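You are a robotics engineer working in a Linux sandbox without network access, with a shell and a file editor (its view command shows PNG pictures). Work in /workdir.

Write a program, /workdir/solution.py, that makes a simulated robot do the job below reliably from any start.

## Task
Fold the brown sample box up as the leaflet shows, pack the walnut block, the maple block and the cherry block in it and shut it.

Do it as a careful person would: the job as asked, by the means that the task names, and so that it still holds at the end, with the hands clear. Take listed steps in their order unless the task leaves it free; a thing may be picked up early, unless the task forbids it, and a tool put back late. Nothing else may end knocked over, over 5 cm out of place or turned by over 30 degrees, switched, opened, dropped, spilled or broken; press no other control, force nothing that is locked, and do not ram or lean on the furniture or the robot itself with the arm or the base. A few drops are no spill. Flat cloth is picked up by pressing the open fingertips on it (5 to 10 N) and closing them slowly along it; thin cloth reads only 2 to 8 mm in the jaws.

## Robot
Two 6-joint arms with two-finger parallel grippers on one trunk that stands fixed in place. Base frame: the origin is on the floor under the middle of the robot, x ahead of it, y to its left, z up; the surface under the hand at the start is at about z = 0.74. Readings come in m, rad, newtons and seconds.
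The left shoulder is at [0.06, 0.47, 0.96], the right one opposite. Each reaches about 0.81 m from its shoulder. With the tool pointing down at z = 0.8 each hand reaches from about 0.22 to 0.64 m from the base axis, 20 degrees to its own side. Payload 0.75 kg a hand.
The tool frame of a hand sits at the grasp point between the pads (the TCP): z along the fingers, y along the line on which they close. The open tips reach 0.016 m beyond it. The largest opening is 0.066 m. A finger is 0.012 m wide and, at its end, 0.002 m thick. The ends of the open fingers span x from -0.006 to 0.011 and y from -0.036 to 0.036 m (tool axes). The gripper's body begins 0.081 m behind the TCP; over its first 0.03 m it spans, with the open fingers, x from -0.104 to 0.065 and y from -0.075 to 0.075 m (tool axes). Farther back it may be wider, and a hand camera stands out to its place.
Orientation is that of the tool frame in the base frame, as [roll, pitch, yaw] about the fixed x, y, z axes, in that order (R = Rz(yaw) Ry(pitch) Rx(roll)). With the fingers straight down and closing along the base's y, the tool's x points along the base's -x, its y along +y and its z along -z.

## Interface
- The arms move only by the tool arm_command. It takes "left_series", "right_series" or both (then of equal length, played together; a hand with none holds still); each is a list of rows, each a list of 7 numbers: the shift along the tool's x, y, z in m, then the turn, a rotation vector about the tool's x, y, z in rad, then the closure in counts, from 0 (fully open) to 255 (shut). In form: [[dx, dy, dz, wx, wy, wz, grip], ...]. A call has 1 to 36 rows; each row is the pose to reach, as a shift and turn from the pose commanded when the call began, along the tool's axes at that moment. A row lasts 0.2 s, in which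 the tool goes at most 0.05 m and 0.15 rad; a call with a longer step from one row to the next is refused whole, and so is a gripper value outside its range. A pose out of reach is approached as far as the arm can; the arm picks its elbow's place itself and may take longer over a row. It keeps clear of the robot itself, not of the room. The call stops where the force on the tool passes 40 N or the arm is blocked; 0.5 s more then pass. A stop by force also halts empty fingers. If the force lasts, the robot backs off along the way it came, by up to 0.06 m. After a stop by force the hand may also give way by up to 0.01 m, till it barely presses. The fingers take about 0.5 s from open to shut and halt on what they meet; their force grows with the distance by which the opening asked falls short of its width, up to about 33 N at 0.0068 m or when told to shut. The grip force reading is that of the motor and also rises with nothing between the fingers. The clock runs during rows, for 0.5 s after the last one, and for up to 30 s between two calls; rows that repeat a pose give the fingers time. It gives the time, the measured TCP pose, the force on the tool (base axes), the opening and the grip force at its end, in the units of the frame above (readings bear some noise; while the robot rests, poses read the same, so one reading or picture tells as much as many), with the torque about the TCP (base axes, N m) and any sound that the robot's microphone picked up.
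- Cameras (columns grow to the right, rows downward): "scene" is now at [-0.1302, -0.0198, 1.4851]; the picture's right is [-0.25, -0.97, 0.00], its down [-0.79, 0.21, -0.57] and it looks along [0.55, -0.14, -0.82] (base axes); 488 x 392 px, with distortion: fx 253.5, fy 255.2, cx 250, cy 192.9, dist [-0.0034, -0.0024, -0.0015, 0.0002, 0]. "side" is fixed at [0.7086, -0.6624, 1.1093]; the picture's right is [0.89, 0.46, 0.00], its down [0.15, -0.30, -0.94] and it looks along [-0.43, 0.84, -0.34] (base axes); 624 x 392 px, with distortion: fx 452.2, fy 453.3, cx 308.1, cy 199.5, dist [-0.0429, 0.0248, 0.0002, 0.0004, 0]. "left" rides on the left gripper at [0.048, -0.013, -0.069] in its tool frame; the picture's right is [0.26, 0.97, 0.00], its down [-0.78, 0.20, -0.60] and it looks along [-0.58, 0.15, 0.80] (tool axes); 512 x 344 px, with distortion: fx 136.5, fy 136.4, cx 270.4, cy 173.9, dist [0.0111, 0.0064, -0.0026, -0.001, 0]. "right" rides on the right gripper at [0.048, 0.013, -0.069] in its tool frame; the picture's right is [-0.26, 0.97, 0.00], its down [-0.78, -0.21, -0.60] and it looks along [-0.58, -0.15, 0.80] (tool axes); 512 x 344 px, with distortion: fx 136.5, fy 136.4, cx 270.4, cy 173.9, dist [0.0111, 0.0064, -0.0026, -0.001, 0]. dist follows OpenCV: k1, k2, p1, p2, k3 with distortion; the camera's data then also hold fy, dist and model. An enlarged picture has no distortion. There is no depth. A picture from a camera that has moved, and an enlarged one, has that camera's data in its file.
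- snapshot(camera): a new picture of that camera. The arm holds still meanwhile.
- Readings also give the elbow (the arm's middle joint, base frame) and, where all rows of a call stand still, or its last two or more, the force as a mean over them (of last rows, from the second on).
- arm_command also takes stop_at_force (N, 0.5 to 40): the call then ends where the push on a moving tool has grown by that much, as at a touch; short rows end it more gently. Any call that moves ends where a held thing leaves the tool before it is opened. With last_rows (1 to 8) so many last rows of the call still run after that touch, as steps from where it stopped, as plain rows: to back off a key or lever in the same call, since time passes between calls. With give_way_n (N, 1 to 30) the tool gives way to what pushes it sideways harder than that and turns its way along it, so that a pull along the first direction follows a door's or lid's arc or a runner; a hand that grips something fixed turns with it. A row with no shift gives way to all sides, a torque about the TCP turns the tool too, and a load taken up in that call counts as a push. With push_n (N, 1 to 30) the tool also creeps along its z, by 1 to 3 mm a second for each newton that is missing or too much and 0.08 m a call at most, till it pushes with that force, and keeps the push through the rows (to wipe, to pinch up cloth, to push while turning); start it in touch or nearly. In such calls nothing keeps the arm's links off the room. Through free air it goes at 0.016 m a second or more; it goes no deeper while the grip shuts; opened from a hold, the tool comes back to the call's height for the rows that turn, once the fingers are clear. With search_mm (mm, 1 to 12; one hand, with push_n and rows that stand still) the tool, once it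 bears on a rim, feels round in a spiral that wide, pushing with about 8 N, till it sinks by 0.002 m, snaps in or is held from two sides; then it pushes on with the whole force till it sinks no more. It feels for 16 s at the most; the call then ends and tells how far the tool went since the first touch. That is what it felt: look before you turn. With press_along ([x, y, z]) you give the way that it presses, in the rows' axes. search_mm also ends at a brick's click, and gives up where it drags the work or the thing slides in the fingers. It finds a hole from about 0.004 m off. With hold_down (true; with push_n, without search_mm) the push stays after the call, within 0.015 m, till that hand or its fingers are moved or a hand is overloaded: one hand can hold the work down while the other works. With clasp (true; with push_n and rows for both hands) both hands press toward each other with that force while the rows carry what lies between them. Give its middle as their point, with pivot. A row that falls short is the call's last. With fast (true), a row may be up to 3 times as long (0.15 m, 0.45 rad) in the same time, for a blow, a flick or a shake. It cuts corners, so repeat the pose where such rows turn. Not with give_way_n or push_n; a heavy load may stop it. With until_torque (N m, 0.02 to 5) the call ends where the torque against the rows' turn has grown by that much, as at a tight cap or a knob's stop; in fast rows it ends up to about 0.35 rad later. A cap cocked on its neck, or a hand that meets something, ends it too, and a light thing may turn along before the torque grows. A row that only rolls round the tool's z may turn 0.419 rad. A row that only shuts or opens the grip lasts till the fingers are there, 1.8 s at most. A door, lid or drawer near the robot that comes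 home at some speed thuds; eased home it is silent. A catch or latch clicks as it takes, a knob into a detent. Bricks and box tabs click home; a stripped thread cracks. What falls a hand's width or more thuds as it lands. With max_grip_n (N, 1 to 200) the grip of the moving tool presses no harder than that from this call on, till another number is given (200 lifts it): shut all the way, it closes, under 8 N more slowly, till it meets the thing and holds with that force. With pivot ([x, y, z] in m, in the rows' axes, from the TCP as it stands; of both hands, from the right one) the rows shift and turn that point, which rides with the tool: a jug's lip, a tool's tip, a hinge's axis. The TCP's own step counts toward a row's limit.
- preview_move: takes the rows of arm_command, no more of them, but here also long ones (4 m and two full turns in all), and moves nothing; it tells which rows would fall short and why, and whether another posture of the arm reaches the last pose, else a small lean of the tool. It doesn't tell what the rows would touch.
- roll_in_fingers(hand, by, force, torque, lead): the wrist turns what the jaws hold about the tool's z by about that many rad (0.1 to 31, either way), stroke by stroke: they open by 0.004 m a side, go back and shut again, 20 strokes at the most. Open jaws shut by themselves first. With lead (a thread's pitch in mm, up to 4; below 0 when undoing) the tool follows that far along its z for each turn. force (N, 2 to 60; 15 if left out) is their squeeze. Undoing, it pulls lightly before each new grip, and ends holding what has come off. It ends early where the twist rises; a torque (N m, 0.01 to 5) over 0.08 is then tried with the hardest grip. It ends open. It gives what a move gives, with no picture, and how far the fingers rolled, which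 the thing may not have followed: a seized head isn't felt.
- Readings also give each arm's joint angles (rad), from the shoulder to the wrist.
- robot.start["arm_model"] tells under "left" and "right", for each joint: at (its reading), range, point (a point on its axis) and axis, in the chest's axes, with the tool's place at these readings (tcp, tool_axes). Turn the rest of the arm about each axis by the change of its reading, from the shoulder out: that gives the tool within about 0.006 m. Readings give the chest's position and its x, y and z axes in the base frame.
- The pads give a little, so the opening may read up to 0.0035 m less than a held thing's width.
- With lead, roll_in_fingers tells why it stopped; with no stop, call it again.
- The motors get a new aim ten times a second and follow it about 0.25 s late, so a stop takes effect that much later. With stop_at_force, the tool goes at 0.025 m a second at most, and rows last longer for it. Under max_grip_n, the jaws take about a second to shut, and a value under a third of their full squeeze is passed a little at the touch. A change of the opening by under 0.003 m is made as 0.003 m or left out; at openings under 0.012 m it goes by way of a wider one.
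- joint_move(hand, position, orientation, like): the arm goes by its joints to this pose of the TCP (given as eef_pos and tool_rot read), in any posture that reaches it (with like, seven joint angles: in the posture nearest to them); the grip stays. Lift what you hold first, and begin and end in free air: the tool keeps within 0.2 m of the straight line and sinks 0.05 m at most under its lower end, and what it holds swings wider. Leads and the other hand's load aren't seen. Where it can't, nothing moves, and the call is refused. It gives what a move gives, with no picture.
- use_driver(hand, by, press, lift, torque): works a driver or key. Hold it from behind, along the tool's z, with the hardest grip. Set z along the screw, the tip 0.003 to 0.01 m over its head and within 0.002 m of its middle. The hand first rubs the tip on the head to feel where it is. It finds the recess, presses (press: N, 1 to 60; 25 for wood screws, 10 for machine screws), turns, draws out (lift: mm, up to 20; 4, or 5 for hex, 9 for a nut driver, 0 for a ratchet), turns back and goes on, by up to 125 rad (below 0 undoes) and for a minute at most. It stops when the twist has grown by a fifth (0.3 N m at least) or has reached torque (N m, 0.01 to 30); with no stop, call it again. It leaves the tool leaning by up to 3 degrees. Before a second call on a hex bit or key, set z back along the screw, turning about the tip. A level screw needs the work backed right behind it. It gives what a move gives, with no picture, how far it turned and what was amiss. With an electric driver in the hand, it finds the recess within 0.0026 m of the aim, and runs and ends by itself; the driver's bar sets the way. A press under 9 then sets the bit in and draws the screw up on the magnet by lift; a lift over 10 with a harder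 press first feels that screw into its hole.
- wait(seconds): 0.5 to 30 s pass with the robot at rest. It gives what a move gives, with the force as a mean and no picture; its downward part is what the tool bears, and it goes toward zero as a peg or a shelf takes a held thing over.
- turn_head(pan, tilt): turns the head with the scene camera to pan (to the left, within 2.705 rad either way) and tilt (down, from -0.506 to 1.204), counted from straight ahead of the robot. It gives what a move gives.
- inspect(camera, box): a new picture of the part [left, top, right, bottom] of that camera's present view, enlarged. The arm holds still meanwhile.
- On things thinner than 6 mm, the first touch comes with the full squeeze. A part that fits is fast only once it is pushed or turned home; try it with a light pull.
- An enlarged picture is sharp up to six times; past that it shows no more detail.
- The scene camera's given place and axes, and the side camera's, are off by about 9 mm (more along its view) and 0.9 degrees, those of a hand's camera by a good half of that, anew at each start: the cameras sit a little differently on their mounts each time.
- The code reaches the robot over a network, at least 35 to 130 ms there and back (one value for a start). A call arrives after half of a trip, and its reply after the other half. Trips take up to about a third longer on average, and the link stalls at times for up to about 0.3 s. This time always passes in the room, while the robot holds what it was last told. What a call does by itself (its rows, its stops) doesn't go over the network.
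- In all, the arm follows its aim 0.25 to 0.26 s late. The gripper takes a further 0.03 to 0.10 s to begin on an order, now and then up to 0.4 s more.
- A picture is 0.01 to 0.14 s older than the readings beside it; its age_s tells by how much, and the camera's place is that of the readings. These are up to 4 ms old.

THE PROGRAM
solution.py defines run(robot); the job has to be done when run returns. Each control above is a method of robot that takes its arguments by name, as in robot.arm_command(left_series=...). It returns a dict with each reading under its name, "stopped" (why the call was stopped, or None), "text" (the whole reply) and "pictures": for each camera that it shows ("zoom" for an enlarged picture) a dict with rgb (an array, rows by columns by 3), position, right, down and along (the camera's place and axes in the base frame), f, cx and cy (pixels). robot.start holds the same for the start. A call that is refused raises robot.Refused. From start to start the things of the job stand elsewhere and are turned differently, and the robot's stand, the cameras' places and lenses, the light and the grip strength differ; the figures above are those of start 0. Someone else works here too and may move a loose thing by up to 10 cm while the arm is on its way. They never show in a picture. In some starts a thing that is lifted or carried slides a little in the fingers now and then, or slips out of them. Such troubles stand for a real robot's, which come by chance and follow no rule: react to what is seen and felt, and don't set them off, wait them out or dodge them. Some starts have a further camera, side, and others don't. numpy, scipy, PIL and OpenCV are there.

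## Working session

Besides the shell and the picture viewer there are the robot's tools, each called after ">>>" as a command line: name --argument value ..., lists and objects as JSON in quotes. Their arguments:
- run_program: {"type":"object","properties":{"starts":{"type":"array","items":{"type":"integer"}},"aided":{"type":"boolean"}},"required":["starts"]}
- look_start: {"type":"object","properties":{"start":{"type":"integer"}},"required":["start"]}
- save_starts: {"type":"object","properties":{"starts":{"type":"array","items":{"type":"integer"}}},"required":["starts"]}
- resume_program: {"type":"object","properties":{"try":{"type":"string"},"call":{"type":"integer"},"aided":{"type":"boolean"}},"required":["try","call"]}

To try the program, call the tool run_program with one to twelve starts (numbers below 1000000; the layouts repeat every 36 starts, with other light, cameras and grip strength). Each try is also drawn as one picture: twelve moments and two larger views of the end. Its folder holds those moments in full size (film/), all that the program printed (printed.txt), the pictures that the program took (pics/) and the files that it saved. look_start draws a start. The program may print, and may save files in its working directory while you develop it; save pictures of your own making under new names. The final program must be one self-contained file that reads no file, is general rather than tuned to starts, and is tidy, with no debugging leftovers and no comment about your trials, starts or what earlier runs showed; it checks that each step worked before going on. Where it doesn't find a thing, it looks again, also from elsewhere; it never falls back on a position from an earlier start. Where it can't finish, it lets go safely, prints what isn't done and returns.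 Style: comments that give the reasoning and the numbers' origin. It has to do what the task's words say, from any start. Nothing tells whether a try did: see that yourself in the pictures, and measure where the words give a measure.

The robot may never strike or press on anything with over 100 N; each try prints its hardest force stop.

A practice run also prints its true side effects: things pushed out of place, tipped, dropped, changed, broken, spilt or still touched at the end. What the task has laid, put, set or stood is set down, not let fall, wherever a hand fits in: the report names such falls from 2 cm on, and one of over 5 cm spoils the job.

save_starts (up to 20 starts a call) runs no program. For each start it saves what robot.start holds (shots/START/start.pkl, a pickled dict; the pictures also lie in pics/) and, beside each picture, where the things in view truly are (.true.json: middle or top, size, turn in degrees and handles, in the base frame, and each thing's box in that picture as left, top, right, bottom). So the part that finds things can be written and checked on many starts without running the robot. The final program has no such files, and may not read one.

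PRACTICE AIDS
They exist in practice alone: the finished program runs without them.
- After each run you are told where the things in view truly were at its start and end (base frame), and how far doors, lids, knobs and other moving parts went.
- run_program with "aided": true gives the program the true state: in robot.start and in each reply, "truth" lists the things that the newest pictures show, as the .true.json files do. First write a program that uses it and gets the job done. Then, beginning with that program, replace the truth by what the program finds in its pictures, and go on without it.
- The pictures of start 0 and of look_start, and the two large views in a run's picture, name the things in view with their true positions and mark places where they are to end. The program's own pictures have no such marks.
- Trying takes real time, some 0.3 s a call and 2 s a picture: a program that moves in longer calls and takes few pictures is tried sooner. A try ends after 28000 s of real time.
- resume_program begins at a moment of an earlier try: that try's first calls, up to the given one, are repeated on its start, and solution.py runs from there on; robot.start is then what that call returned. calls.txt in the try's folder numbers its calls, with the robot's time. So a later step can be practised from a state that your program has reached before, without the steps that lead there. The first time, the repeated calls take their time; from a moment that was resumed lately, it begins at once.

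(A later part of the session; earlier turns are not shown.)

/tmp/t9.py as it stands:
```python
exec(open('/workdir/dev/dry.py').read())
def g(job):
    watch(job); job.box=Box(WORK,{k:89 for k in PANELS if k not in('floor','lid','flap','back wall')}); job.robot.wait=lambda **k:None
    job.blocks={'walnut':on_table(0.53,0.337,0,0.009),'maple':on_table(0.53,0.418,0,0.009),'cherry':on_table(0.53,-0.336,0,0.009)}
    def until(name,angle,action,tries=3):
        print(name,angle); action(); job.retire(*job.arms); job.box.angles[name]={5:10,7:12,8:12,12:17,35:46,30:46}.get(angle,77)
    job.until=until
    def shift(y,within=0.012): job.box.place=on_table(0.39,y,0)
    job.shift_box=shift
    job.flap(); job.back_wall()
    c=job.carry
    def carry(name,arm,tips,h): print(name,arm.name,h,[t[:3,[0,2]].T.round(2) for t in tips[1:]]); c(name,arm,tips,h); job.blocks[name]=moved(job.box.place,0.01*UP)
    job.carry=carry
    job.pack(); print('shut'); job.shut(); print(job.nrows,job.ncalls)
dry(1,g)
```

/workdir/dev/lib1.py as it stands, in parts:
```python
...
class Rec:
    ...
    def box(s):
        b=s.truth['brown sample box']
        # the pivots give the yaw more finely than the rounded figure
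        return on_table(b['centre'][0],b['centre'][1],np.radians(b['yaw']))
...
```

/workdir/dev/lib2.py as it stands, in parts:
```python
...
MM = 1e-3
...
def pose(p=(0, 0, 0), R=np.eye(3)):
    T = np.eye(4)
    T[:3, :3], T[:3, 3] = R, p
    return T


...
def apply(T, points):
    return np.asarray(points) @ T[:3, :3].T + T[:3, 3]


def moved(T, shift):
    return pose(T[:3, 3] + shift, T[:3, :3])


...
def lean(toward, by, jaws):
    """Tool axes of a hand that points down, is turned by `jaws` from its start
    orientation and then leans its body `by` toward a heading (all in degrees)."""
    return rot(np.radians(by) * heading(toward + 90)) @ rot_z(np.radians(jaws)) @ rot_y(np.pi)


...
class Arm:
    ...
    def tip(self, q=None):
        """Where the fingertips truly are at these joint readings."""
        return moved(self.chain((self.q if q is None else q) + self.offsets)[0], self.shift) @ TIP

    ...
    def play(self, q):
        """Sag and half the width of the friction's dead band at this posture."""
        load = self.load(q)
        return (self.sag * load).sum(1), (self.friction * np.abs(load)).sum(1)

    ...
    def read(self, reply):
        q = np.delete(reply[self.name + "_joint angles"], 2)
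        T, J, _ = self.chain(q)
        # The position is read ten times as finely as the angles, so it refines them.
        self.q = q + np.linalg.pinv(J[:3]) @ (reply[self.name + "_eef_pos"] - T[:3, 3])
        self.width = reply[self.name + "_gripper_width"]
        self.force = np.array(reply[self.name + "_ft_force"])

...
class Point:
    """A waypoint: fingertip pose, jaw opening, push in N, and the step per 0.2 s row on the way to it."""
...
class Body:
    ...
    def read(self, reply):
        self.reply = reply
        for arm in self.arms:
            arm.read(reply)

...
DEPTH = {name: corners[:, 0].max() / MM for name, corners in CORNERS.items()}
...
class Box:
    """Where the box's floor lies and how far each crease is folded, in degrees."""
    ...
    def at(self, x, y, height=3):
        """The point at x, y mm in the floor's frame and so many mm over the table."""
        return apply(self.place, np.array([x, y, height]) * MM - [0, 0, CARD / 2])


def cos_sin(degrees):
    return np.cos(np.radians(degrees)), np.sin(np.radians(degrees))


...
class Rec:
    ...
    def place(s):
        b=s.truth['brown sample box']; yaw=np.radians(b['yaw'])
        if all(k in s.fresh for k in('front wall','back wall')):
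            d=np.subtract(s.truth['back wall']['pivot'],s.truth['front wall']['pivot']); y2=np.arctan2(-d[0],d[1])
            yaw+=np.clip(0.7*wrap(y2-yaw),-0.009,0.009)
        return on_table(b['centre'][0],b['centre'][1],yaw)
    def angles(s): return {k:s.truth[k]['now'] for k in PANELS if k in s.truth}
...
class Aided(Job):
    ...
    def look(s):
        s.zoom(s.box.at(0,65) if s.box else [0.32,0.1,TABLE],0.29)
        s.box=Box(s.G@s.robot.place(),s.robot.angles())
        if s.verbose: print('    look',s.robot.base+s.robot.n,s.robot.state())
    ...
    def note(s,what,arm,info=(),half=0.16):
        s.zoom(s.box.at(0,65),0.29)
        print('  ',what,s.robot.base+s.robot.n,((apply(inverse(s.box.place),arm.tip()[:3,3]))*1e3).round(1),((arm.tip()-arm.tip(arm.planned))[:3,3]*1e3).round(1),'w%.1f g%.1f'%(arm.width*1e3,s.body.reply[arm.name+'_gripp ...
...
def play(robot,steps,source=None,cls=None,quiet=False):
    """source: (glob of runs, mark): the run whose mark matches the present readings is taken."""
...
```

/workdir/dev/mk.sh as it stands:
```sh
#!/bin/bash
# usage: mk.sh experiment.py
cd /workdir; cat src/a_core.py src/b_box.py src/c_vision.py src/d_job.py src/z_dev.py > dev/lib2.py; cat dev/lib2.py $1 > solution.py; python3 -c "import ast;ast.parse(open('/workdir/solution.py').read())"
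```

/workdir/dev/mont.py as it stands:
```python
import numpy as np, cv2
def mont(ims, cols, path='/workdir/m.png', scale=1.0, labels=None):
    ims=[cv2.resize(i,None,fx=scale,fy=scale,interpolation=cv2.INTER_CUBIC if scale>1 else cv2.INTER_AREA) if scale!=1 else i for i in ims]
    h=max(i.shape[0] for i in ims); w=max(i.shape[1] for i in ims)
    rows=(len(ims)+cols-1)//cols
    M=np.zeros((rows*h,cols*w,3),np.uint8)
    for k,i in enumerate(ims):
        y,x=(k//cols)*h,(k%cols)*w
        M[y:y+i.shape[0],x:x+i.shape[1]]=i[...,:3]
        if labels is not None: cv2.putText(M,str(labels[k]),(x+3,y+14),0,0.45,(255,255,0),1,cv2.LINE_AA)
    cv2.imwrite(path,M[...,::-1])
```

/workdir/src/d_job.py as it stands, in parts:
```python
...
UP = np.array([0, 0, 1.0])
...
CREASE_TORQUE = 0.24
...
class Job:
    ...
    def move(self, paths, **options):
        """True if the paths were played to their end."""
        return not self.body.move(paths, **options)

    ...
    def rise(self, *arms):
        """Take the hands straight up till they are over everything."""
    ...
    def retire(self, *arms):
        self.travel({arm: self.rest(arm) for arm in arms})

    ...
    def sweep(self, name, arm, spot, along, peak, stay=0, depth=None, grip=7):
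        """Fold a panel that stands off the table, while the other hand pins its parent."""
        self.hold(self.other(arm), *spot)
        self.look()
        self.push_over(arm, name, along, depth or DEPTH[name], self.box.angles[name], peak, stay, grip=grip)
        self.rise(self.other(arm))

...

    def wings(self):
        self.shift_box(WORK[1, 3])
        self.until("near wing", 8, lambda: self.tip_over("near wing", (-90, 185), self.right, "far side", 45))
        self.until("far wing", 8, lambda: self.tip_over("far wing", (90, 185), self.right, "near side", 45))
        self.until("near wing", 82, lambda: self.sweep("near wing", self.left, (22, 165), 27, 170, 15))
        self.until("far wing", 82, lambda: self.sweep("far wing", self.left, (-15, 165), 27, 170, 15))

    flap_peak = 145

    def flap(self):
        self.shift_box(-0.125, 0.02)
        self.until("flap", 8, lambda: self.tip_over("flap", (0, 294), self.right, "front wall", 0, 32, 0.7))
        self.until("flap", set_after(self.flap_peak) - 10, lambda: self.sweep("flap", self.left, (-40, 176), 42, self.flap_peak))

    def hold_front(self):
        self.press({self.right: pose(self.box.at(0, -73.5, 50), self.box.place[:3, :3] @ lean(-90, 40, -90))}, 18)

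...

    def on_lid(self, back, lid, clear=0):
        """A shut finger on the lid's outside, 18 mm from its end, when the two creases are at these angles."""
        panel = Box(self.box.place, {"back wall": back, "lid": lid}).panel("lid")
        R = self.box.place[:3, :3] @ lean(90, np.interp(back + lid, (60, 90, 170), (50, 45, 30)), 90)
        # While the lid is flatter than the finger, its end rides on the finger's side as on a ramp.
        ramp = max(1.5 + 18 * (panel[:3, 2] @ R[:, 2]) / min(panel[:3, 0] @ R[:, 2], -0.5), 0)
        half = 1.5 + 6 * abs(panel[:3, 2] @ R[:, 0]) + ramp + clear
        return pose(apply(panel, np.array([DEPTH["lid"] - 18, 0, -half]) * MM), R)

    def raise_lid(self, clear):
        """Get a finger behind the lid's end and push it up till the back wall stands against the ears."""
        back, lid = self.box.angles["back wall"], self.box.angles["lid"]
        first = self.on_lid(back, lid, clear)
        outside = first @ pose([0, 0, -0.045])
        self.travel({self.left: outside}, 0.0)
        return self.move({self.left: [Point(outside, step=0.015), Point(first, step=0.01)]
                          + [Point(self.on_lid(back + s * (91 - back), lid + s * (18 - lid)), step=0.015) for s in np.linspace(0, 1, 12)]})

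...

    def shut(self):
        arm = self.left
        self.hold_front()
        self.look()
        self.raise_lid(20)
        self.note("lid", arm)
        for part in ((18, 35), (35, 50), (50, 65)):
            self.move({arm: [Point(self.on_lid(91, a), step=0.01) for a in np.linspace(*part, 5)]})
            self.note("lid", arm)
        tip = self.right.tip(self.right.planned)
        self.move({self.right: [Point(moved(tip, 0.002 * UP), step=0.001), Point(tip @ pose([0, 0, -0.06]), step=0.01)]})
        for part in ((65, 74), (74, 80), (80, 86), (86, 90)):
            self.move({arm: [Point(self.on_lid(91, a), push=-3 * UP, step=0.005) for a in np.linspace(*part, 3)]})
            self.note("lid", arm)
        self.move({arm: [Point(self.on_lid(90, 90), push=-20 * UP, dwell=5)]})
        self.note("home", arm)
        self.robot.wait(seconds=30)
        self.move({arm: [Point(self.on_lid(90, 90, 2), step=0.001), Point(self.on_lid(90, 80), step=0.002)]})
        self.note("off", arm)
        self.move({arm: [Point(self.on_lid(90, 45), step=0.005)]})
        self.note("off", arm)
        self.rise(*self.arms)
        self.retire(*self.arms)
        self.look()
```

View /workdir/runs/040_start5/film.png

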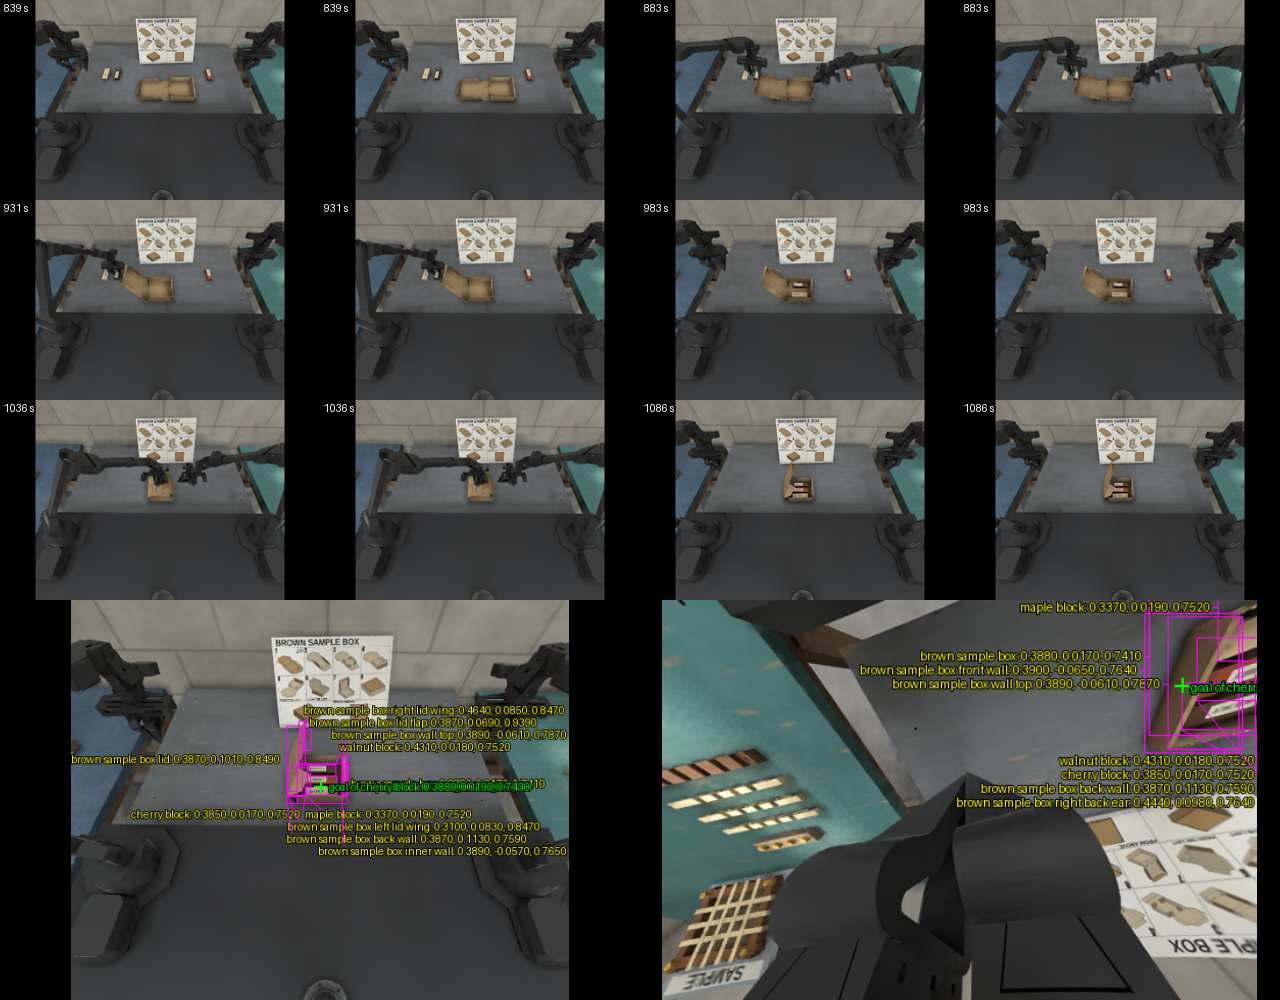

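```bash
cd /workdir
cat > dev/x2.py <<'E'
def more(job):
    job.sweep("flap", job.left, (-40, 176), 42, 171, 30); job.retire(*job.arms); job.look()
def run(robot):
    play(robot,[more,'back_wall','shut'],('038_*','flap'),quiet=True)
E
dev/mk.sh dev/x2.py
```

```text
(no output)
```

>>> resume_program --try "038_start5" --call 374 --aided true

```text
start 5: the program ran to its end; ended at 1061 s after 81 calls; force stops 0; side effects: none; picture: runs/041_start5/film.png
truly, at the start (base frame, m): brown sample box middle [0.329, 0.026, 0.741], turned 23.0 degrees; walnut block middle [0.564, 0.159, 0.749], turned -75.0 degrees; brown sample box inside top [0.328, 0.028, 0.743], turned 23.0 degrees; maple block middle [0.552, 0.032, 0.749], turned -17.0 degrees; cherry block middle [0.608, -0.079, 0.749], turned -91.0 degrees; brown sample box left front ear middle [0.276, -0.113, 0.741], turned to -0.0 degrees (shut 90.0, open 0.0); brown sample box inner wall middle [0.391, -0.117, 0.741], turned to 0.0 degrees (shut 90.0, open 0.0); brown sample box wall top middle [0.381, -0.093, 0.741], turned to -0.0 degrees (shut 90.0, open 0.0); brown sample box front wall middle [0.371, -0.069, 0.741], turned to -0.0 degrees (shut 90.0, open 0.0); brown sample box left side middle [0.234, -0.015, 0.741], turned to 0.0 degrees (shut 90.0, open 0.0); brown sample box right front ear middle [0.467, -0.03, 0.741], turned to -0.0 degrees (shut 90.0, open 0.0); brown sample box back wall middle [0.288, 0.122, 0.741], turned to -0.0 degrees (shut 90.0, open 0.0); brown sample box left back ear middle [0.193, 0.08, 0.741], turned to 0.0 degrees (shut 90.0, open 0.0); brown sample box lid middle [0.248, 0.213, 0.741], turned to -0.0 degrees (shut 90.0, open 0.0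); brown sample box left lid wing middle [0.161, 0.178, 0.741], turned to 0.0 degrees (shut 90.0, open 0.0); brown sample box right side middle [0.425, 0.068, 0.741], turned to 0.0 degrees (shut 90.0, open 0.0)
truly, at the end (base frame, m): brown sample box middle [0.389, 0.022, 0.741], turned 0.0 degrees; walnut block middle [0.531, 0.337, 0.749], turned 0.0 degrees; brown sample box inside top [0.389, 0.024, 0.743], turned 0.0 degrees; maple block middle [0.529, 0.418, 0.749], turned 0.0 degrees; cherry block middle [0.532, -0.336, 0.749], turned -179.0 degrees; brown sample box lid middle [0.389, 0.106, 0.849], turned to 57.1 degrees (shut 90.0, open 0.0); brown sample box left lid wing middle [0.311, 0.089, 0.847], turned to 87.8 degrees (shut 90.0, open 0.0); brown sample box lid flap middle [0.389, 0.066, 0.912], turned to 103.3 degrees (shut 90.0, open 0.0); brown sample box right lid wing middle [0.465, 0.09, 0.847], turned to 92.3 degrees (shut 90.0, open 0.0); brown sample box back wall middle [0.389, 0.118, 0.759], turned to 51.8 degrees (shut 90.0, open 0.0); brown sample box left back ear middle [0.333, 0.101, 0.764], turned to 87.0 degrees (shut 90.0, open 0.0); brown sample box right back ear middle [0.445, 0.102, 0.764], turned to 86.6 degrees (shut 90.0, open 0.0); brown sample box wall top middle [0.39, -0.057, 0.787], turned to 88.2 degrees (shut 90.0, open 0.0); brown sample box front wall middle [0.39, -0.06, 0.764], turned to 89.3 degrees (shut 90.0, open 0.0); brown sample box inner wall middle [0.39, -0.053, 0.765], turned to 90.9 degrees (shut 90.0, open 0.0)
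truly, parts that move: brown sample box left front ear turns from 90 (shut) to 0 (open) degrees: -0 at the start, -0 to -0 on the way, -0 at the end; brown sample box inner wall turns from 90 (shut) to 0 (open) degrees: 0 at the start, 0 to 90.9 on the way, 90.9 at the end; brown sample box wall top turns from 90 (shut) to 0 (open) degrees: -0 at the start, -0 to 88.2 on the way, 88.2 at the end; brown sample box front wall turns from 90 (shut) to 0 (open) degrees: -0 at the start, -0 to 90.6 on the way, 89.3 at the end; brown sample box left side turns from 90 (shut) to 0 (open) degrees: 0 at the start, 0 to 91.7 on the way, 90 at the end; brown sample box right front ear turns from 90 (shut) to 0 (open) degrees: -0 at the start, -0 to -0 on the way, -0 at the end; brown sample box back wall turns from 90 (shut) to 0 (open) degrees: -0 at the start, -0.6 to 90.6 on the way, 51.8 at the end; brown sample box left back ear turns from 90 (shut) to 0 (open) degrees: 0 at the start, 0 to 90 on the way, 87 at the end
real s 230 calls 81
```

```bash
cd /workdir; cat runs/041_start5/out.txt | cut -c1-220
```

```text
resumed /workdir/runs/038_start5/marks.pkl flap 0.0086
== more
    look 377 [0.393, -0.123] y0 t0 fw?=89 wt=88 iw=91 flap=78 fs=90 ns=92 ffe?=90 nfe?=90 fbe=82 nbe=84 fW=93 nW=88
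   peak 382 [ 38.8 232.6   7.6] [-3.2 -2.5 -0.5] w45.1 g0.1 [-8.5  7.7 14.7] [0.393, -0.123] y0 t0 flap=172
    look 389 [0.393, -0.122] y0 t0 flap=104
MARK more 389 t 897
== back_wall
    look 397 [0.39, 0.02] y0 t0 
    look 400 [0.39, 0.02] y0 t0 
   rolled 405 [  5.8 160.9 177.5] [-0.   0.7 -0.2] w1.9 g28.8 [-10.2  20.9   2.8] [0.39, 0.02] y0 t0 bw=49 lid=16 flap=100 fbe=86
    look 408 [0.391, 0.02] y0 t0 bw=17 lid=3 flap=103
    look 411 [0.391, 0.021] y0 t0 fbe=83
    look 414 [0.391, 0.021] y0 t0 
   peak 417 [  0.9  41.6 172.9] [ 0.9  0.6 -0.9] w0.0 g23.2 [-10.5   9.8   1.6] [0.391, 0.021] y0 t0 bw=91 lid=18 ns=90 fbe=90
    look 421 [0.391, 0.021] y0 t0 bw?=43 lid=7 fbe=85 nbe=86
    look 424 [0.391, 0.021] y0 t0 
MARK back_wall 424 t 981
== shut
    look 427 [0.391, 0.021] y0 t0 
   lid 430 [  0.3  42.1 172.6] [ 0.3  1.  -1.2] w0.0 g22.3 [-9.2 10.2  1.1] [0.391, 0.021] y0 t0 bw=91 lid=18 fbe=90
   lid 432 [  1.3   4.7 155.2] [ 1.3  0.7 -0.6] w0.0 g22.6 [-10.5  11.2   0.6] [0.391, 0.021] y0 t0 lid=35
   lid 434 [  1.1 -22.8 131.5] [1.1 0.  0.3] w0.0 g22.9 [-8.  12.7  1.9] [0.391, 0.021] y0 t0 lid=50
   lid 436 [  1.3 -41.9 102.7] [ 1.3 -0.6  0.7] w0.0 g22.5 [-9.8 12.1  2.9] [0.391, 0.021] y0 t0 lid=65
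   lid 439 [ -0.4 -47.9  78.9] [-0.4  0.6 -4. ] w0.0 g22.6 [-10.5  12.5   2.7] [0.391, 0.02] y0 t0 lid=76 nbe=90
   lid 441 [ -0.7 -50.6  65.1] [-0.6  1.1 -4.6] w0.0 g22.6 [-8.1 12.6  4.8] [0.392, 0.019] y0 t0 lid=82
   lid 443 [ -0.9 -52.9  52.8] [-0.9  0.6 -3.5] w0.0 g22.5 [-7.4  9.1  5.3] [0.392, 0.019] y0 t0 lid=88
   lid 445 [ -0.2 -53.8  44.6] [-0.2  0.3 -2.6] w0.0 g22.5 [-5.5  6.8  5.6] [0.392, 0.019] y0 t0 lid=92
   home 447 [ -3.3 -49.7  42.1] [-3.3  3.5 -7.4] w0.0 g22.7 [ 10.6 -13.9   4.2] [0.389, 0.022] y0 t0 
   off 450 [ -1.2 -49.7  68.4] [-1.2  0.8 -3.5] w0.0 g22.6 [  8.  -10.1  -6.7] [0.389, 0.022] y0 t0 bw=86 lid=85
   off 452 [ -1.2 -12.4 139.2] [-1.2 -0.3 -2.7] w0.0 g22.8 [ 10.9 -12.9  -5. ] [0.389, 0.022] y0 t0 bw=77 lid=61
    look 455 [0.389, 0.022] y0 t0 bw=52 lid=57 fbe=87 nbe=87
MARK shut 455 t 1060
MARK end 455 t 1060
```

```bash
cd /workdir; python3 - <<'E'
s=open('src/d_job.py').read()
old=s[s.index("    def on_lid(self"):s.index("    def raise_lid(self")]
new='''    def on_lid(self, back, lid, clear=0, short=18):
        """A shut finger on the lid's outside, `short` mm from its end, when the two creases are at these angles."""
        panel = Box(self.box.place, {"back wall": back, "lid": lid}).panel("lid")
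        R = self.box.place[:3, :3] @ lean(90, 50, 90)
        # While the lid is flatter than the finger, its end rides on the finger's side as on a ramp.
        ramp = max(1.5 + short * (panel[:3, 2] @ R[:, 2]) / min(panel[:3, 0] @ R[:, 2], -0.5), 0)
        half = 1.5 + 6 * abs(panel[:3, 2] @ R[:, 0]) + ramp + clear
        return pose(apply(panel, np.array([DEPTH["lid"] - short, 0, -half]) * MM), R)

'''
s=s.replace(old,new)
s=s.replace("self.box.at(0, -73.5, 50), self.box.place[:3, :3] @ lean(-90, 40, -90))}, 18)","self.box.at(0, -77, 48), self.box.place[:3, :3] @ lean(-90, 40, 0))}, 18)")
s=s[:s.index("    def shut(self):")]+'''    def at_flap(self, lid, flap, width=46, lever=25):
        """The right hand astride the lid's end: one fingertip on the lid, the other on the flap's outside."""
        c, s = cos_sin(flap)
        toe = np.array([lever * c + 1.5 * s, 0, lever * s - 1.5 * c])
        slope = np.arcsin((toe[2] + 1.5) / width)
        middle = toe - width / 2 * np.array([np.cos(slope), 0, np.sin(slope)])
        crease = Box(self.box.place, {"back wall": 90, "lid": lid}).crease("flap")
        return pose(apply(crease, middle * MM), self.box.place[:3, :3] @ lean(-90, np.degrees(slope) + lid - 90, 0))

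    def tuck(self):
        left, right = self.arms
        self.hold_front()
        self.look()
        back, start = self.box.place[:3, 1], self.box.angles["flap"]
        self.raise_lid(20)
        self.move({left: [Point(self.on_lid(91, 18 + 40 * s, 0, 18 + 60 * s), step=0.01) for s in np.linspace(0, 1, 10)]})
        self.note("lid", left)
        holding, astride = right.tip(right.planned), self.at_flap(68, start - 16)
        over = moved(astride, 0.06 * UP)
        self.move({right: [Point(moved(holding, 0.002 * UP), step=0.001), Point(holding @ pose([0, 0, -0.05]), step=0.012),
                           Point(moved(over, -0.06 * back), 0.046), Point(over), Point(astride, step=0.008)]}, max_grip_n=200)
        self.note("astride", right)
        # The toe's corner touches the back wall 35 mm up.
        stop = pose(self.box.at(0, 88, 32), self.box.place[:3, :3] @ lean(90, 35, 90))
        self.move({left: [Point(left.tip(left.planned) @ pose([0, 0, -0.03]), step=0.01), Point(moved(stop, 0.025 * back + 0.05 * UP)),
                          Point(moved(stop, 0.012 * back), step=0.012), Point(stop, step=0.004)]})
        self.note("stop", left)

        def both(lid, flap):
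            force = np.clip((flap - start) / 50, 0, 1) * CREASE_TORQUE / 0.025
            return {right: Point(self.at_flap(lid, flap), push=force * back, step=1), left: Point(stop, push=-force * back, step=1)}

        def play(states):
            points = [both(*state) for state in states]
            return self.move({arm: [p[arm] for p in points] for arm in self.arms})

        play([(68 + 3 * s, start - 16 + s * (110 - start + 16)) for s in np.linspace(0, 1, 12)])
        self.note("bent", right)
        self.note("bent", left)
        play([(lid, 110) for lid in np.linspace(71, 79, 8)])
        self.note("in", right)
        off = moved(self.at_flap(79, 92), 0.001 * UP)
        self.move({right: [Point(off, step=0.002)], left: [Point(moved(stop, 0.006 * back), step=0.002)]})
        self.note("off", right)
        home = pose(self.box.at(0, -40 - 23, 47.5), self.box.place[:3, :3] @ lean(-90, 0, 0))
        self.move({right: [Point(moved(home, 0.023 * UP), step=0.005), Point(home, push=-4 * UP, step=0.004, dwell=2)]})
        self.note("home", right)
        self.robot.wait(seconds=30)
        self.move({right: [Point(moved(home, 0.01 * UP), step=0.002)]})
        self.note("free", right)
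        self.rise(*self.arms)

    def shut(self):
        self.tuck()
        self.retire(*self.arms)
        self.look()
        self.robot.wait(seconds=30)
        self.look()
'''
s=s.replace("flap_peak = 145","flap_peak = 112")
open('src/d_job.py','w').write(s)
E
cat > dev/x2.py <<'E'
def run(robot):
    play(robot,['shut'],('040_*','pack'),quiet=True)
E
sed -i 's/.get(angle,77)/.get(angle,58)/' /tmp/t9.py; dev/mk.sh dev/x2.py; python3 /tmp/t9.py 2>&1 | tail -8
```

```text
maple left 0.19942036125390797 [array([[ 0.,  1., -0.],
       [-0., -0., -1.]])]
cherry right 0.06 [array([[-0., -1., -0.],
       [ 0.,  0., -1.]])]
shut
    67 hands 15 body-table 72 deck 147 q4 0.58 q2 0.98
    68 hands 20 body-table 65 deck 140 q4 0.56 q2 1.08
915 75
```

>>> resume_program --try "040_start5" --call 443 --aided true

```text
start 5: the program ran to its end; ended at 1120 s after 28 calls; force stops 0; side effects: none; picture: runs/042_start5/film.png
truly, at the start (base frame, m): brown sample box middle [0.329, 0.026, 0.741], turned 23.0 degrees; walnut block middle [0.564, 0.159, 0.749], turned -75.0 degrees; brown sample box inside top [0.328, 0.028, 0.743], turned 23.0 degrees; maple block middle [0.552, 0.032, 0.749], turned -17.0 degrees; cherry block middle [0.608, -0.079, 0.749], turned -91.0 degrees; brown sample box left front ear middle [0.276, -0.113, 0.741], turned to -0.0 degrees (shut 90.0, open 0.0); brown sample box inner wall middle [0.391, -0.117, 0.741], turned to 0.0 degrees (shut 90.0, open 0.0); brown sample box wall top middle [0.381, -0.093, 0.741], turned to -0.0 degrees (shut 90.0, open 0.0); brown sample box front wall middle [0.371, -0.069, 0.741], turned to -0.0 degrees (shut 90.0, open 0.0); brown sample box left side middle [0.234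, -0.015, 0.741], turned to 0.0 degrees (shut 90.0, open 0.0); brown sample box right front ear middle [0.467, -0.03, 0.741], turned to -0.0 degrees (shut 90.0, open 0.0); brown sample box back wall middle [0.288, 0.122, 0.741], turned to -0.0 degrees (shut 90.0, open 0.0); brown sample box left back ear middle [0.193, 0.08, 0.741], turned to 0.0 degrees (shut 90.0, open 0.0); brown sample box lid middle [0.248, 0.213, 0.741], turned to -0.0 degrees (shut 90.0, open 0.0); brown sample box left lid wing middle [0.161, 0.178, 0.741], turned to 0.0 degrees (shut 90.0, open 0.0); brown sample box right side middle [0.425, 0.068, 0.741], turned to 0.0 degrees (shut 90.0, open 0.0)
truly, at the end (base frame, m): brown sample box middle [0.388, 0.018, 0.741], turned 1.0 degrees; walnut block middle [0.431, 0.019, 0.752], turned -90.0 degrees; brown sample box inside top [0.388, 0.019, 0.743], turned 1.0 degrees; maple block middle [0.336, 0.02, 0.752], turned -88.0 degrees; cherry block middle [0.384, 0.018, 0.752], turned -90.0 degrees; brown sample box left back ear middle [0.331, 0.096, 0.764], turned to 89.5 degrees (shut 90.0, open 0.0); brown sample box back wall middle [0.387, 0.099, 0.764], turned to 89.9 degrees (shut 90.0, open 0.0); brown sample box wall top middle [0.388, -0.061, 0.787], turned to 88.2 degrees (shut 90.0, open 0.0); brown sample box right back ear middle [0.443, 0.097, 0.764], turned to 89.5 degrees (shut 90.0, open 0.0); brown sample box front wall middle [0.388, -0.064, 0.764], turned to 89.3 degrees (shut 90.0, open 0.0); brown sample box inner wall middle [0.388, -0.057, 0.765], turned to 90.9 degrees (shut 90.0, open 0.0); brown sample box lid flap middle [0.388, -0.053, 0.762], turned to 87.6 degrees (shut 90.0, open 0.0)
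truly, parts that move: brown sample box left front ear turns from 90 (shut) to 0 (open) degrees: -0 at the start, -0 to -0 on the way, -0 at the end; brown sample box inner wall turns from 90 (shut) to 0 (open) degrees: 0 at the start, 0 to 90.9 on the way, 90.9 at the end; brown sample box wall top turns from 90 (shut) to 0 (open) degrees: -0 at the start, -0 to 88.3 on the way, 88.2 at the end; brown sample box front wall turns from 90 (shut) to 0 (open) degrees: -0 at the start, -0 to 90.6 on the way, 89.3 at the end; brown sample box left side turns from 90 (shut) to 0 (open) degrees: 0 at the start, 0 to 91.7 on the way, 89.4 at the end; brown sample box right front ear turns from 90 (shut) to 0 (open) degrees: -0 at the start, -0 to -0 on the way, -0 at the end; brown sample box back wall turns from 90 (shut) to 0 (open) degrees: -0 at the start, -0.5 to 90.6 on the way, 89.9 at the end; brown sample box left back ear turns from 90 (shut) to 0 (open) degrees: 0 at the start, 0 to 90 on the way, 89.5 at the end
real s 120 calls 28
```

```bash
cd /workdir; cat runs/042_start5/out.txt | cut -c1-220
```

```text
resumed /workdir/runs/040_start5/marks.pkl pack 0.0113
== shut
    look 446 [0.388, 0.022] y1 t0 fw=90 wt=88 iw=91 bw=43 lid=6 flap=77 fs=89 ns=89 ffe?=90 nfe?=90 fbe=85 nbe=86 fW=93 nW?=88
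   lid 450 [-0.1 17.9 87. ] [-0.1 -0.6  0.6] w0.0 g22.7 [ 1.6 -1.   6.8] [0.388, 0.022] y1 t0 bw=90 lid=58 fbe=90 nbe=90
   astride 452 [ -1.8 -57.4  90.9] [-1.8  0.2  0.2] w46.3 g0.0 [2.2 3.4 6.7] [0.388, 0.022] y1 t0 lid=67
   stop 454 [ 1.1 87.9 30.3] [ 1.1 -0.  -0.2] w0.0 g22.7 [-7.9  8.   5.9] [0.388, 0.022] y1 t0 
   bent 456 [ -2.  -36.3  79.4] [-2.   5.4  3.9] w46.3 g0.5 [-2.4 -5.6  4.6] [0.387, 0.019] y0 t0 flap=122
   bent 457 [-1.1 84.6 30.2] [-1.1 -3.4 -0.3] w0.0 g22.6 [-8.   9.4  4.2] [0.387, 0.019] y0 t0 
   in 459 [ -2.4 -40.   62. ] [-2.4  4.7  3.9] w46.6 g1.4 [13.1 12.9  0.5] [0.387, 0.019] y0 t0 lid=75
   off 461 [ -0.9 -51.9  59.7] [-0.9  0.9 -0.4] w46.1 g1.2 [12.6 13.9 -5.2] [0.388, 0.018] y1 t0 lid=77 flap=103
   home 463 [ -1.4 -65.8  40.6] [-1.4 -2.8 -5.4] w45.6 g0.1 [3.2 3.1 6. ] [0.388, 0.018] y1 t0 lid=92 flap=88
   free 466 [  0.  -63.2  55.6] [ 0.  -0.2 -0.4] w45.6 g0.1 [ 0.1 -1.8 -8. ] [0.388, 0.018] y1 t0 
    look 469 [0.388, 0.018] y1 t0 
    look 471 [0.388, 0.018] y1 t0 
MARK shut 471 t 1089
MARK end 471 t 1089
```

View /workdir/runs/042_start5/film.png

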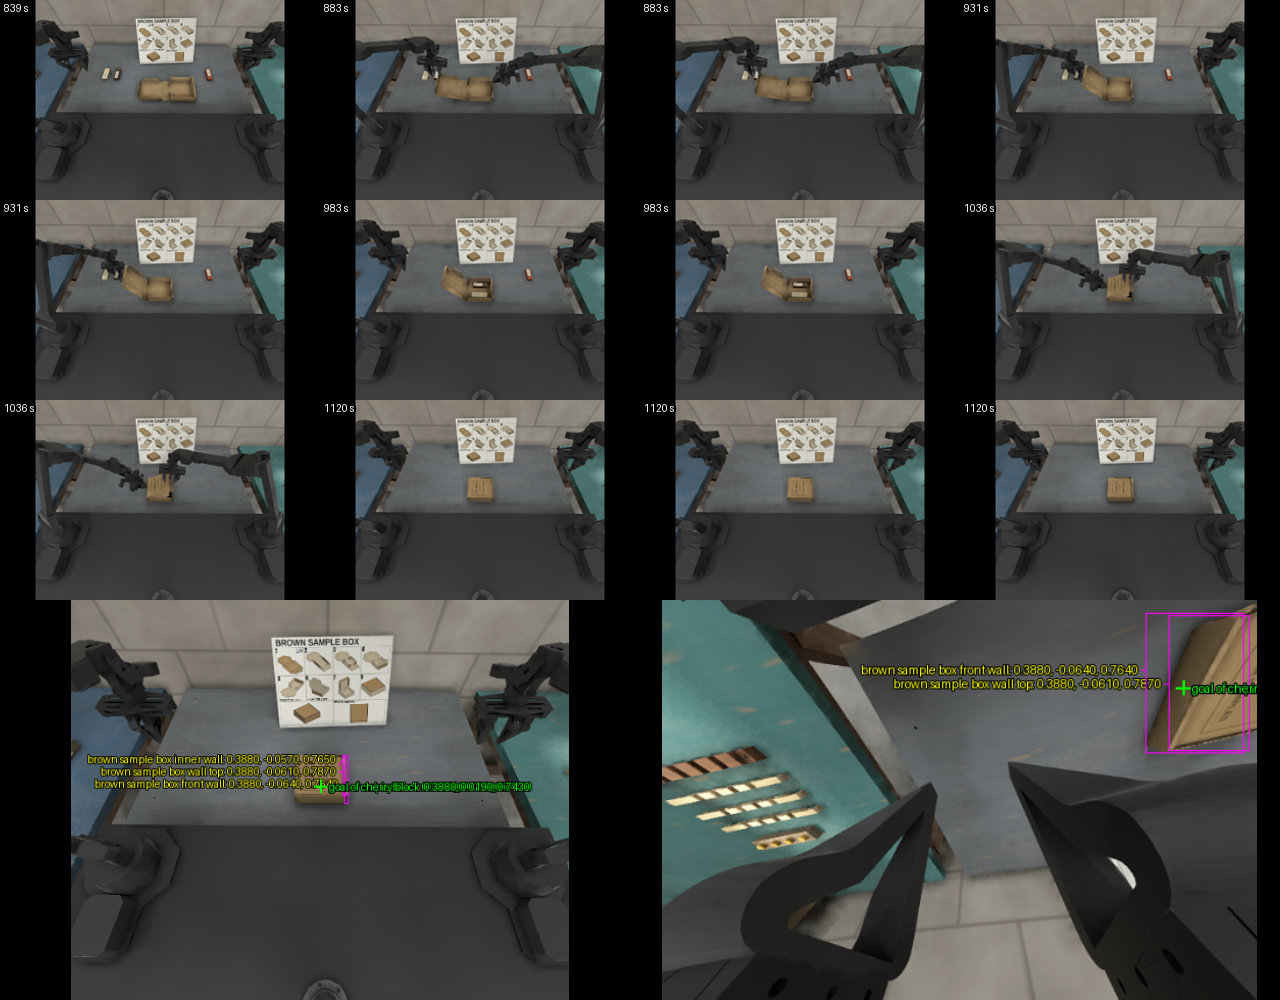

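```bash
cd /workdir; cat dev/lg.py; ls runs/042_start5 runs/042_start5/film
```

```text
import sys,pickle
sys.path.insert(0,'/workdir/dev')
from lib2 import *
from mont import mont
def load(run):
    log=pickle.load(open(f'/workdir/runs/{run}/log.pkl','rb')); marks=pickle.load(open(f'/workdir/runs/{run}/marks.pkl','rb'))
    arms=[Arm('left'),Arm('right')]
    for a,c in zip(arms,marks['end']['arms']): a.__dict__.update(c)
    return log,marks,arms
def true_box(e):
    r=object.__new__(Rec); r.truth=e['extra']['truth']; r.fresh=e['extra']['fresh']; return Box(e['extra']['G']@r.place(),r.angles())
def pic(e):
    k,p=list(e['r']['pictures'].items())[0]; return dict(p,rgb=cv2.imdecode(p['rgb'],1))
def pics(run,ns,cols=3,scale=1.0):
    log=load(run)[0]; es=[e for e in log if e['n'] in ns and e['r'].get('pictures')]
    mont([pic(e)['rgb'] for e in es],cols,labels=[e['n'] for e in es],scale=scale)
if __name__=='__main__':
    if sys.argv[1]=='p':
        ns=[int(x) for x in sys.argv[3:]] if '-' not in sys.argv[3] else range(int(sys.argv[3].split('-')[0]),int(sys.argv[3].split('-')[1])+1)
        pics(sys.argv[2],ns,int(os.environ.get('C',3)),float(os.environ.get('S',1)))
    else:
        run,k,name,lo,hi=sys.argv[1:6]; log,marks,arms=load(run); arm=arms['lr'.index(k)]; box=None
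        for e in log:
            if e['extra'] and e['extra']['G'] is not None: box=true_box(e)
            if int(lo)<=e['n']<=int(hi) and e['call']=='arm_command' and arm.name+'_series' in e['args']:
                arm.read(e['r']); T=inverse(box.crease(name))@arm.tip(); f=np.sign(T[0,1])
                t=[(T[:3,3]+s*f*T[:3,1]*arm.width/2)[[0,2]]*1e3 for s in(-1,1)]
                print(e['n'],len(e['args'][arm.name+'_series']),'in',t[0].round(1),'out',t[1].round(1),'w %.1f'%(arm.width*1e3),'cmd %.1f'%(66*(1-e['args'][arm.name+'_series'][-1][6]/255)),'g',e['r'][arm.name+'_gripper_force'],'F',arm.force,'M',e['r'][arm.name+'_torque'])
runs/042_start5:
calls.txt
film
film.png
log.pkl
marks.pkl
out.txt
pics
printed.txt
solution.py

runs/042_start5/film:
00_839s.png
01_883s.png
02_883s.png
03_931s.png
04_931s.png
05_983s.png
06_983s.png
07_1036s.png
08_1036s.png
09_1120s.png
10_1120s.png
11_1120s.png
```

```bash
cd /workdir
python3 dev/lg.py p 042_start5 450 452 456 459 463 471; python3 -c "
from PIL import Image; print(Image.open('/workdir/m.png').size)"
```

```text
(1464, 784)
```

View /workdir/m.png

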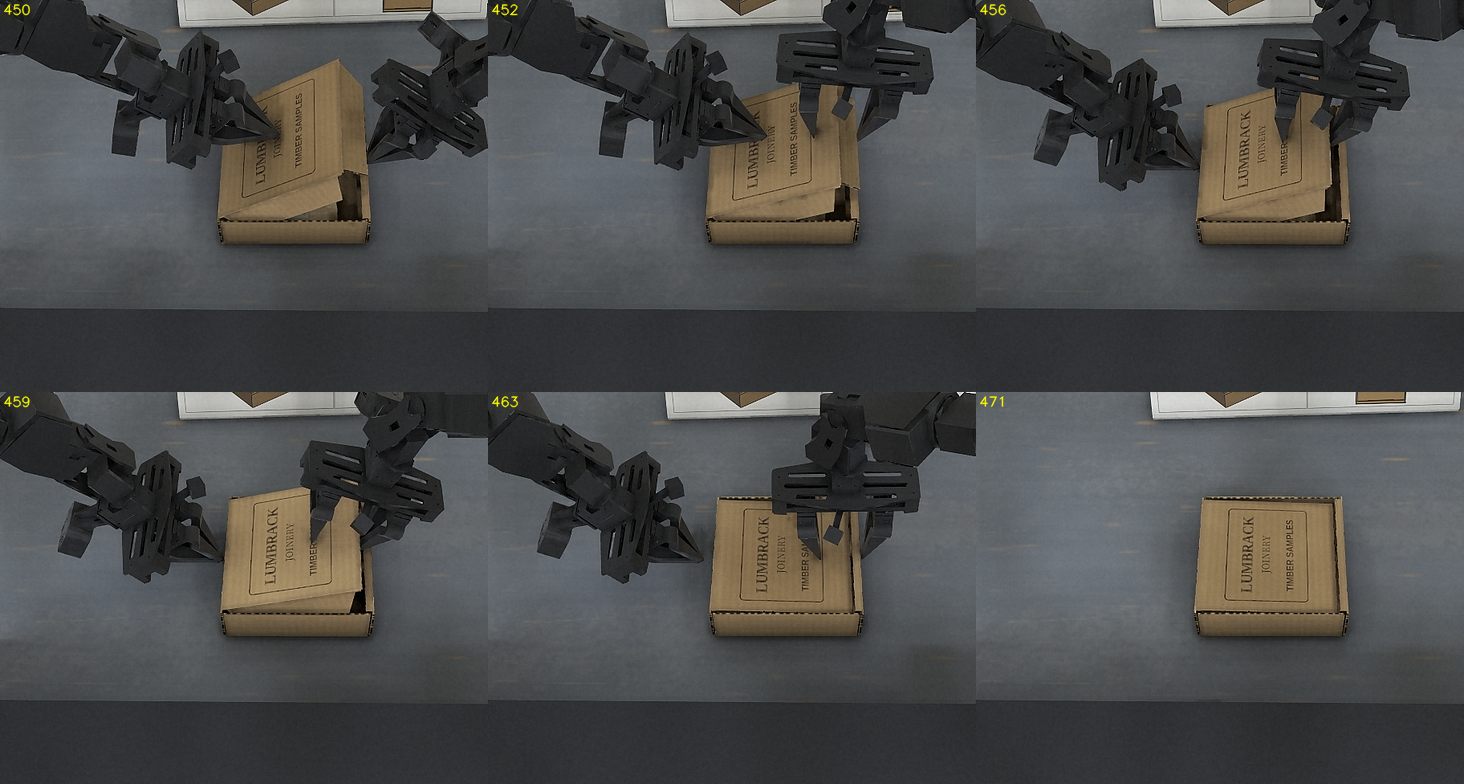

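```bash
cd /workdir; cat src/c_vision.py
```

```text
# ---------------------------------------------------------------- pictures

OUTLINE = [(0, -176.1), (27.5, -176.1), (29.5, -179), (60.5, -179), (62.5, -176.1), (76, -176.1), (78.6, -127.1),
           (82.5, -127.1), None,
           (84.2, -127.1), (84.2, -136.7), (114.8, -136.7), (124.7, -116.9), (124.7, -78.6), (126.6, -78.6),
           (126.6, 78.6), (124.7, 78.6), (124.7, 110.3), (114.8, 130.6), (84.2, 130.6), None,
           (77.8, 133.3), (84.2, 134.4), (92.3, 139.8), (102.2, 151.5), (114.4, 172.4), (114.4, 258.4),
           (77.8, 272.4), (77.8, 279.6), (72.7, 280), (61.2, 316), (0, 316), None,
           (26.9, -77), (26.9, -72.4), (63.3, -72.4), (63.3, -77), (26.9, -77)]


def outline_samples():
    points, normals = [], []
    for a, b in zip(OUTLINE[:-1], OUTLINE[1:]):
        if a is None or b is None or np.hypot(*np.subtract(b, a)) < 6:
            continue
        length, t = np.hypot(*np.subtract(b, a)), unit(np.subtract(b, a))
        count = max(1, int((length - 3) / 4))
        for s, side in itertools.product((np.arange(count) + 0.5) / count, (1, -1)):
            p = a + t * (1.5 + s * (length - 3))
            points.append([side * p[0] * MM, p[1] * MM, CARD / 2])
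            normals.append([side * t[1], -t[0], 0])
    return np.array(points), np.array(normals)


RIM, RIM_OUT = outline_samples()


def finger_corners(side, width):
    """Corners of a finger's hull in the tip frame."""
    return np.array([[x * half * MM, side * (width / 2 + y * MM), -back * MM]
                     for back, half, inner, outer in ((0, 6, 0, 2), (16, 11.5, 0, 8), (56, 25, 4, 23), (73, 30, 6, 25), (97, 17, 6, 25))
                     for x in (-1, 1) for y in (inner, outer)])


def sample(image, uv):
    grid = np.asarray(uv, np.float32).reshape(len(uv), -1, 2)
    values = cv2.remap(image, grid[..., 0], grid[..., 1], cv2.INTER_LINEAR, borderMode=cv2.BORDER_REPLICATE)
    return values.reshape(uv.shape[:-1] + image.shape[2:])


class View:
    """A picture and the camera that took it."""

    def __init__(self, picture):
        self.rgb = picture["rgb"].astype(np.float32)
        self.height, self.width = self.rgb.shape[:2]
        self.f = np.array([picture["f"], picture.get("fy", picture["f"])])
        self.centre = np.array([picture["cx"], picture["cy"]])
        self.dist = picture.get("dist")
        u, _, v = np.linalg.svd(np.column_stack([picture["right"], picture["down"], picture["along"]]))
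        self.told = self.pose = pose(picture["position"], u @ v)
        self.free = np.ones(self.rgb.shape[:2], np.float32)
        self.warm = cv2.GaussianBlur(self.rgb[..., 0] - self.rgb[..., 2], (0, 0), 0.7)

    def lens(self, points):
        """Pixels of points given in the camera's frame."""
        xy = points[..., :2] / np.maximum(points[..., 2:], 1e-3)
        if self.dist is not None:
            k1, k2, p1, p2, k3 = self.dist
            x, y = np.moveaxis(np.clip(xy, -4, 4), -1, 0)
            r2 = x * x + y * y
            k = 1 + r2 * (k1 + r2 * (k2 + r2 * k3))
            xy = np.stack([x * k + 2 * p1 * x * y + p2 * (r2 + 2 * x * x), y * k + p1 * (r2 + 2 * y * y) + 2 * p2 * x * y], -1)
        return self.centre + self.f * xy

    def pixels(self, points):
        return self.lens(apply(inverse(self.pose), points))

    def inside(self, uv, margin=3):
        return ((uv > margin) & (uv < [self.width - 1 - margin, self.height - 1 - margin])).all(-1)

    def hide(self, corners, margin):
        """Mark the pixels behind a convex thing as of no use."""
        local = apply(inverse(self.pose), corners)
        i, j = np.triu_indices(len(local), 1)
        dense = np.concatenate([local[i] + s * (local[j] - local[i]) for s in np.linspace(0, 1, 7)])
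        dense = dense[dense[:, 2] > 0.004]
        if len(dense) > 2:
            hull = cv2.convexHull(np.clip(self.lens(dense), -3000, 3000).astype(np.int32))
            cv2.fillConvexPoly(self.free, hull, 0)
            cv2.polylines(self.free, [hull], True, 0, 2 * margin + 1)


def fit_blank(view, X, reaches=(16, 10, 6, 4, 3, 2, 2)):
    """Refine the flat blank's pose X in a camera's frame from the steps from card to table.
    Returns the pose, its information matrix, and the number and share of the rim's points that fit."""
    along = np.cross(RIM_OUT, [0, 0, 1.0])
    for reach in reaches:
        uv = view.lens(apply(X, RIM))
        t = unit(view.lens(apply(X, RIM + 1e-4 * along)) - uv)
        n = np.column_stack([t[:, 1], -t[:, 0]])
        n *= np.sign(((view.lens(apply(X, RIM + 1e-4 * RIM_OUT)) - uv) * n).sum(1))[:, None]
        steps = np.arange(-reach - 1, reach + 1.01, 0.5)
        line = uv[:, None] + n[:, None] * steps[:, None]
        warm = sample(view.warm, line)
        drop = (warm[:, :-2] - warm[:, 2:]) * (sample(view.free, line)[:, 1:-1] > 0.99)
        i, k = np.arange(len(uv)), np.clip(drop.argmax(1), 1, drop.shape[1] - 2)
        a, b, c = drop[i, k - 1], drop[i, k], drop[i, k + 1]
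        edge = uv + n * (steps[k + 1] + 0.25 * np.clip((a - c) / np.minimum(a - 2 * b + c, -1e-6), -2, 2))[:, None]
        seen = (apply(X, RIM)[:, 2] > 0.02) & view.inside(uv) & (sample(view.free, uv[:, None])[:, 0] > 0.99)
        used = seen & (b > 3)
        if used.sum() < 20:
            return X, np.zeros((6, 6)), 0, 0
        for _ in range(4):
            local = apply(X, RIM)
            miss = ((edge - view.lens(local)) * n).sum(1)
            slope = np.column_stack([((view.lens(local + d) - view.lens(local)) * n).sum(1) / 1e-5 for d in 1e-5 * np.eye(3)])
            J = np.hstack([slope, np.cross(local, slope)])
            weight = used / (1 + (miss / max(0.4, reach / 4)) ** 2)
            information = J.T @ (J * weight[:, None])
            damping = np.diag([1e4] * 3 + [1e2] * 3) * (reach / 4) ** 2 * (10 if reach > 5 else 1)
            X = twist(np.linalg.solve(information + damping, J.T @ (weight * miss))) @ X
    good = (used & (np.abs(miss) < 1)).sum()
    return X, information, good, good / seen.sum()


def search_blank(view, X):
    """As fit_blank, from a guess that may be some degrees off: first try turns of the camera."""
    best = []
    for a, b in itertools.product(np.radians(np.arange(-10, 10.1, 1.25)), repeat=2):
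        Y = pose(R=rot([a, b, 0])) @ X
        local = apply(Y, RIM)
        uv = view.lens(local)
        n = unit(view.lens(apply(Y, RIM + 1e-4 * RIM_OUT)) - uv)
        pair = np.stack([uv - 4 * n, uv + 4 * n], 1)
        seen = (local[:, 2] > 0.02) & view.inside(uv) & (sample(view.free, pair).min(1) > 0.99)
        best.append((np.clip(-np.diff(sample(view.warm, pair))[:, 0], -20, 20) @ seen, a, b))
    fits = [fit_blank(view, pose(R=rot([a, b, 0])) @ X) for _, a, b in sorted(best)[-3:] + [(0, 0, 0)]]
    return max(fits, key=lambda fit: fit[2] * fit[3])


def calibrate(arms, shots, blank):
    """Fit joint offsets, base shift and camera mount of both arms, and the blank's place,
    to shots of (arm, joints, camera in the tip frame as told, blank in the camera, information)."""
    spread = np.r_[np.tile(np.r_[[0.012, 0.012, 0.015, 0.04, 0.04, 0.04], [0.006] * 3, [0.005] * 3, [0.008] * 3], 2), 0.03, 0.03, 0.1]
    floor = np.diag([0.0004 ** 2] * 3 + [0.0015 ** 2] * 3)
    roots = [np.linalg.cholesky(np.linalg.inv(0.4 * np.linalg.inv(s[4] + np.eye(6)) + floor)).T for s in shots]

    def take(x):
        x = x * spread
        for arm, part in zip(arms, (x[:15], x[15:30])):
            arm.offsets, arm.shift, arm.mount = part[:6], part[6:9], twist(part[9:])
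        return on_table(*(blank + x[30:]))

    def misses(x):
        B = take(x)
        return np.concatenate([x] + [root @ untwist(X @ inverse(B) @ arm.tip(q) @ camera @ arm.mount)
                                     for root, (arm, q, camera, X, _) in zip(roots, shots)])

    fit = least_squares(misses, np.zeros(33), method="lm")
    return take(fit.x), np.sqrt((fit.fun[33:].reshape(-1, 6) ** 2).mean(1))
```

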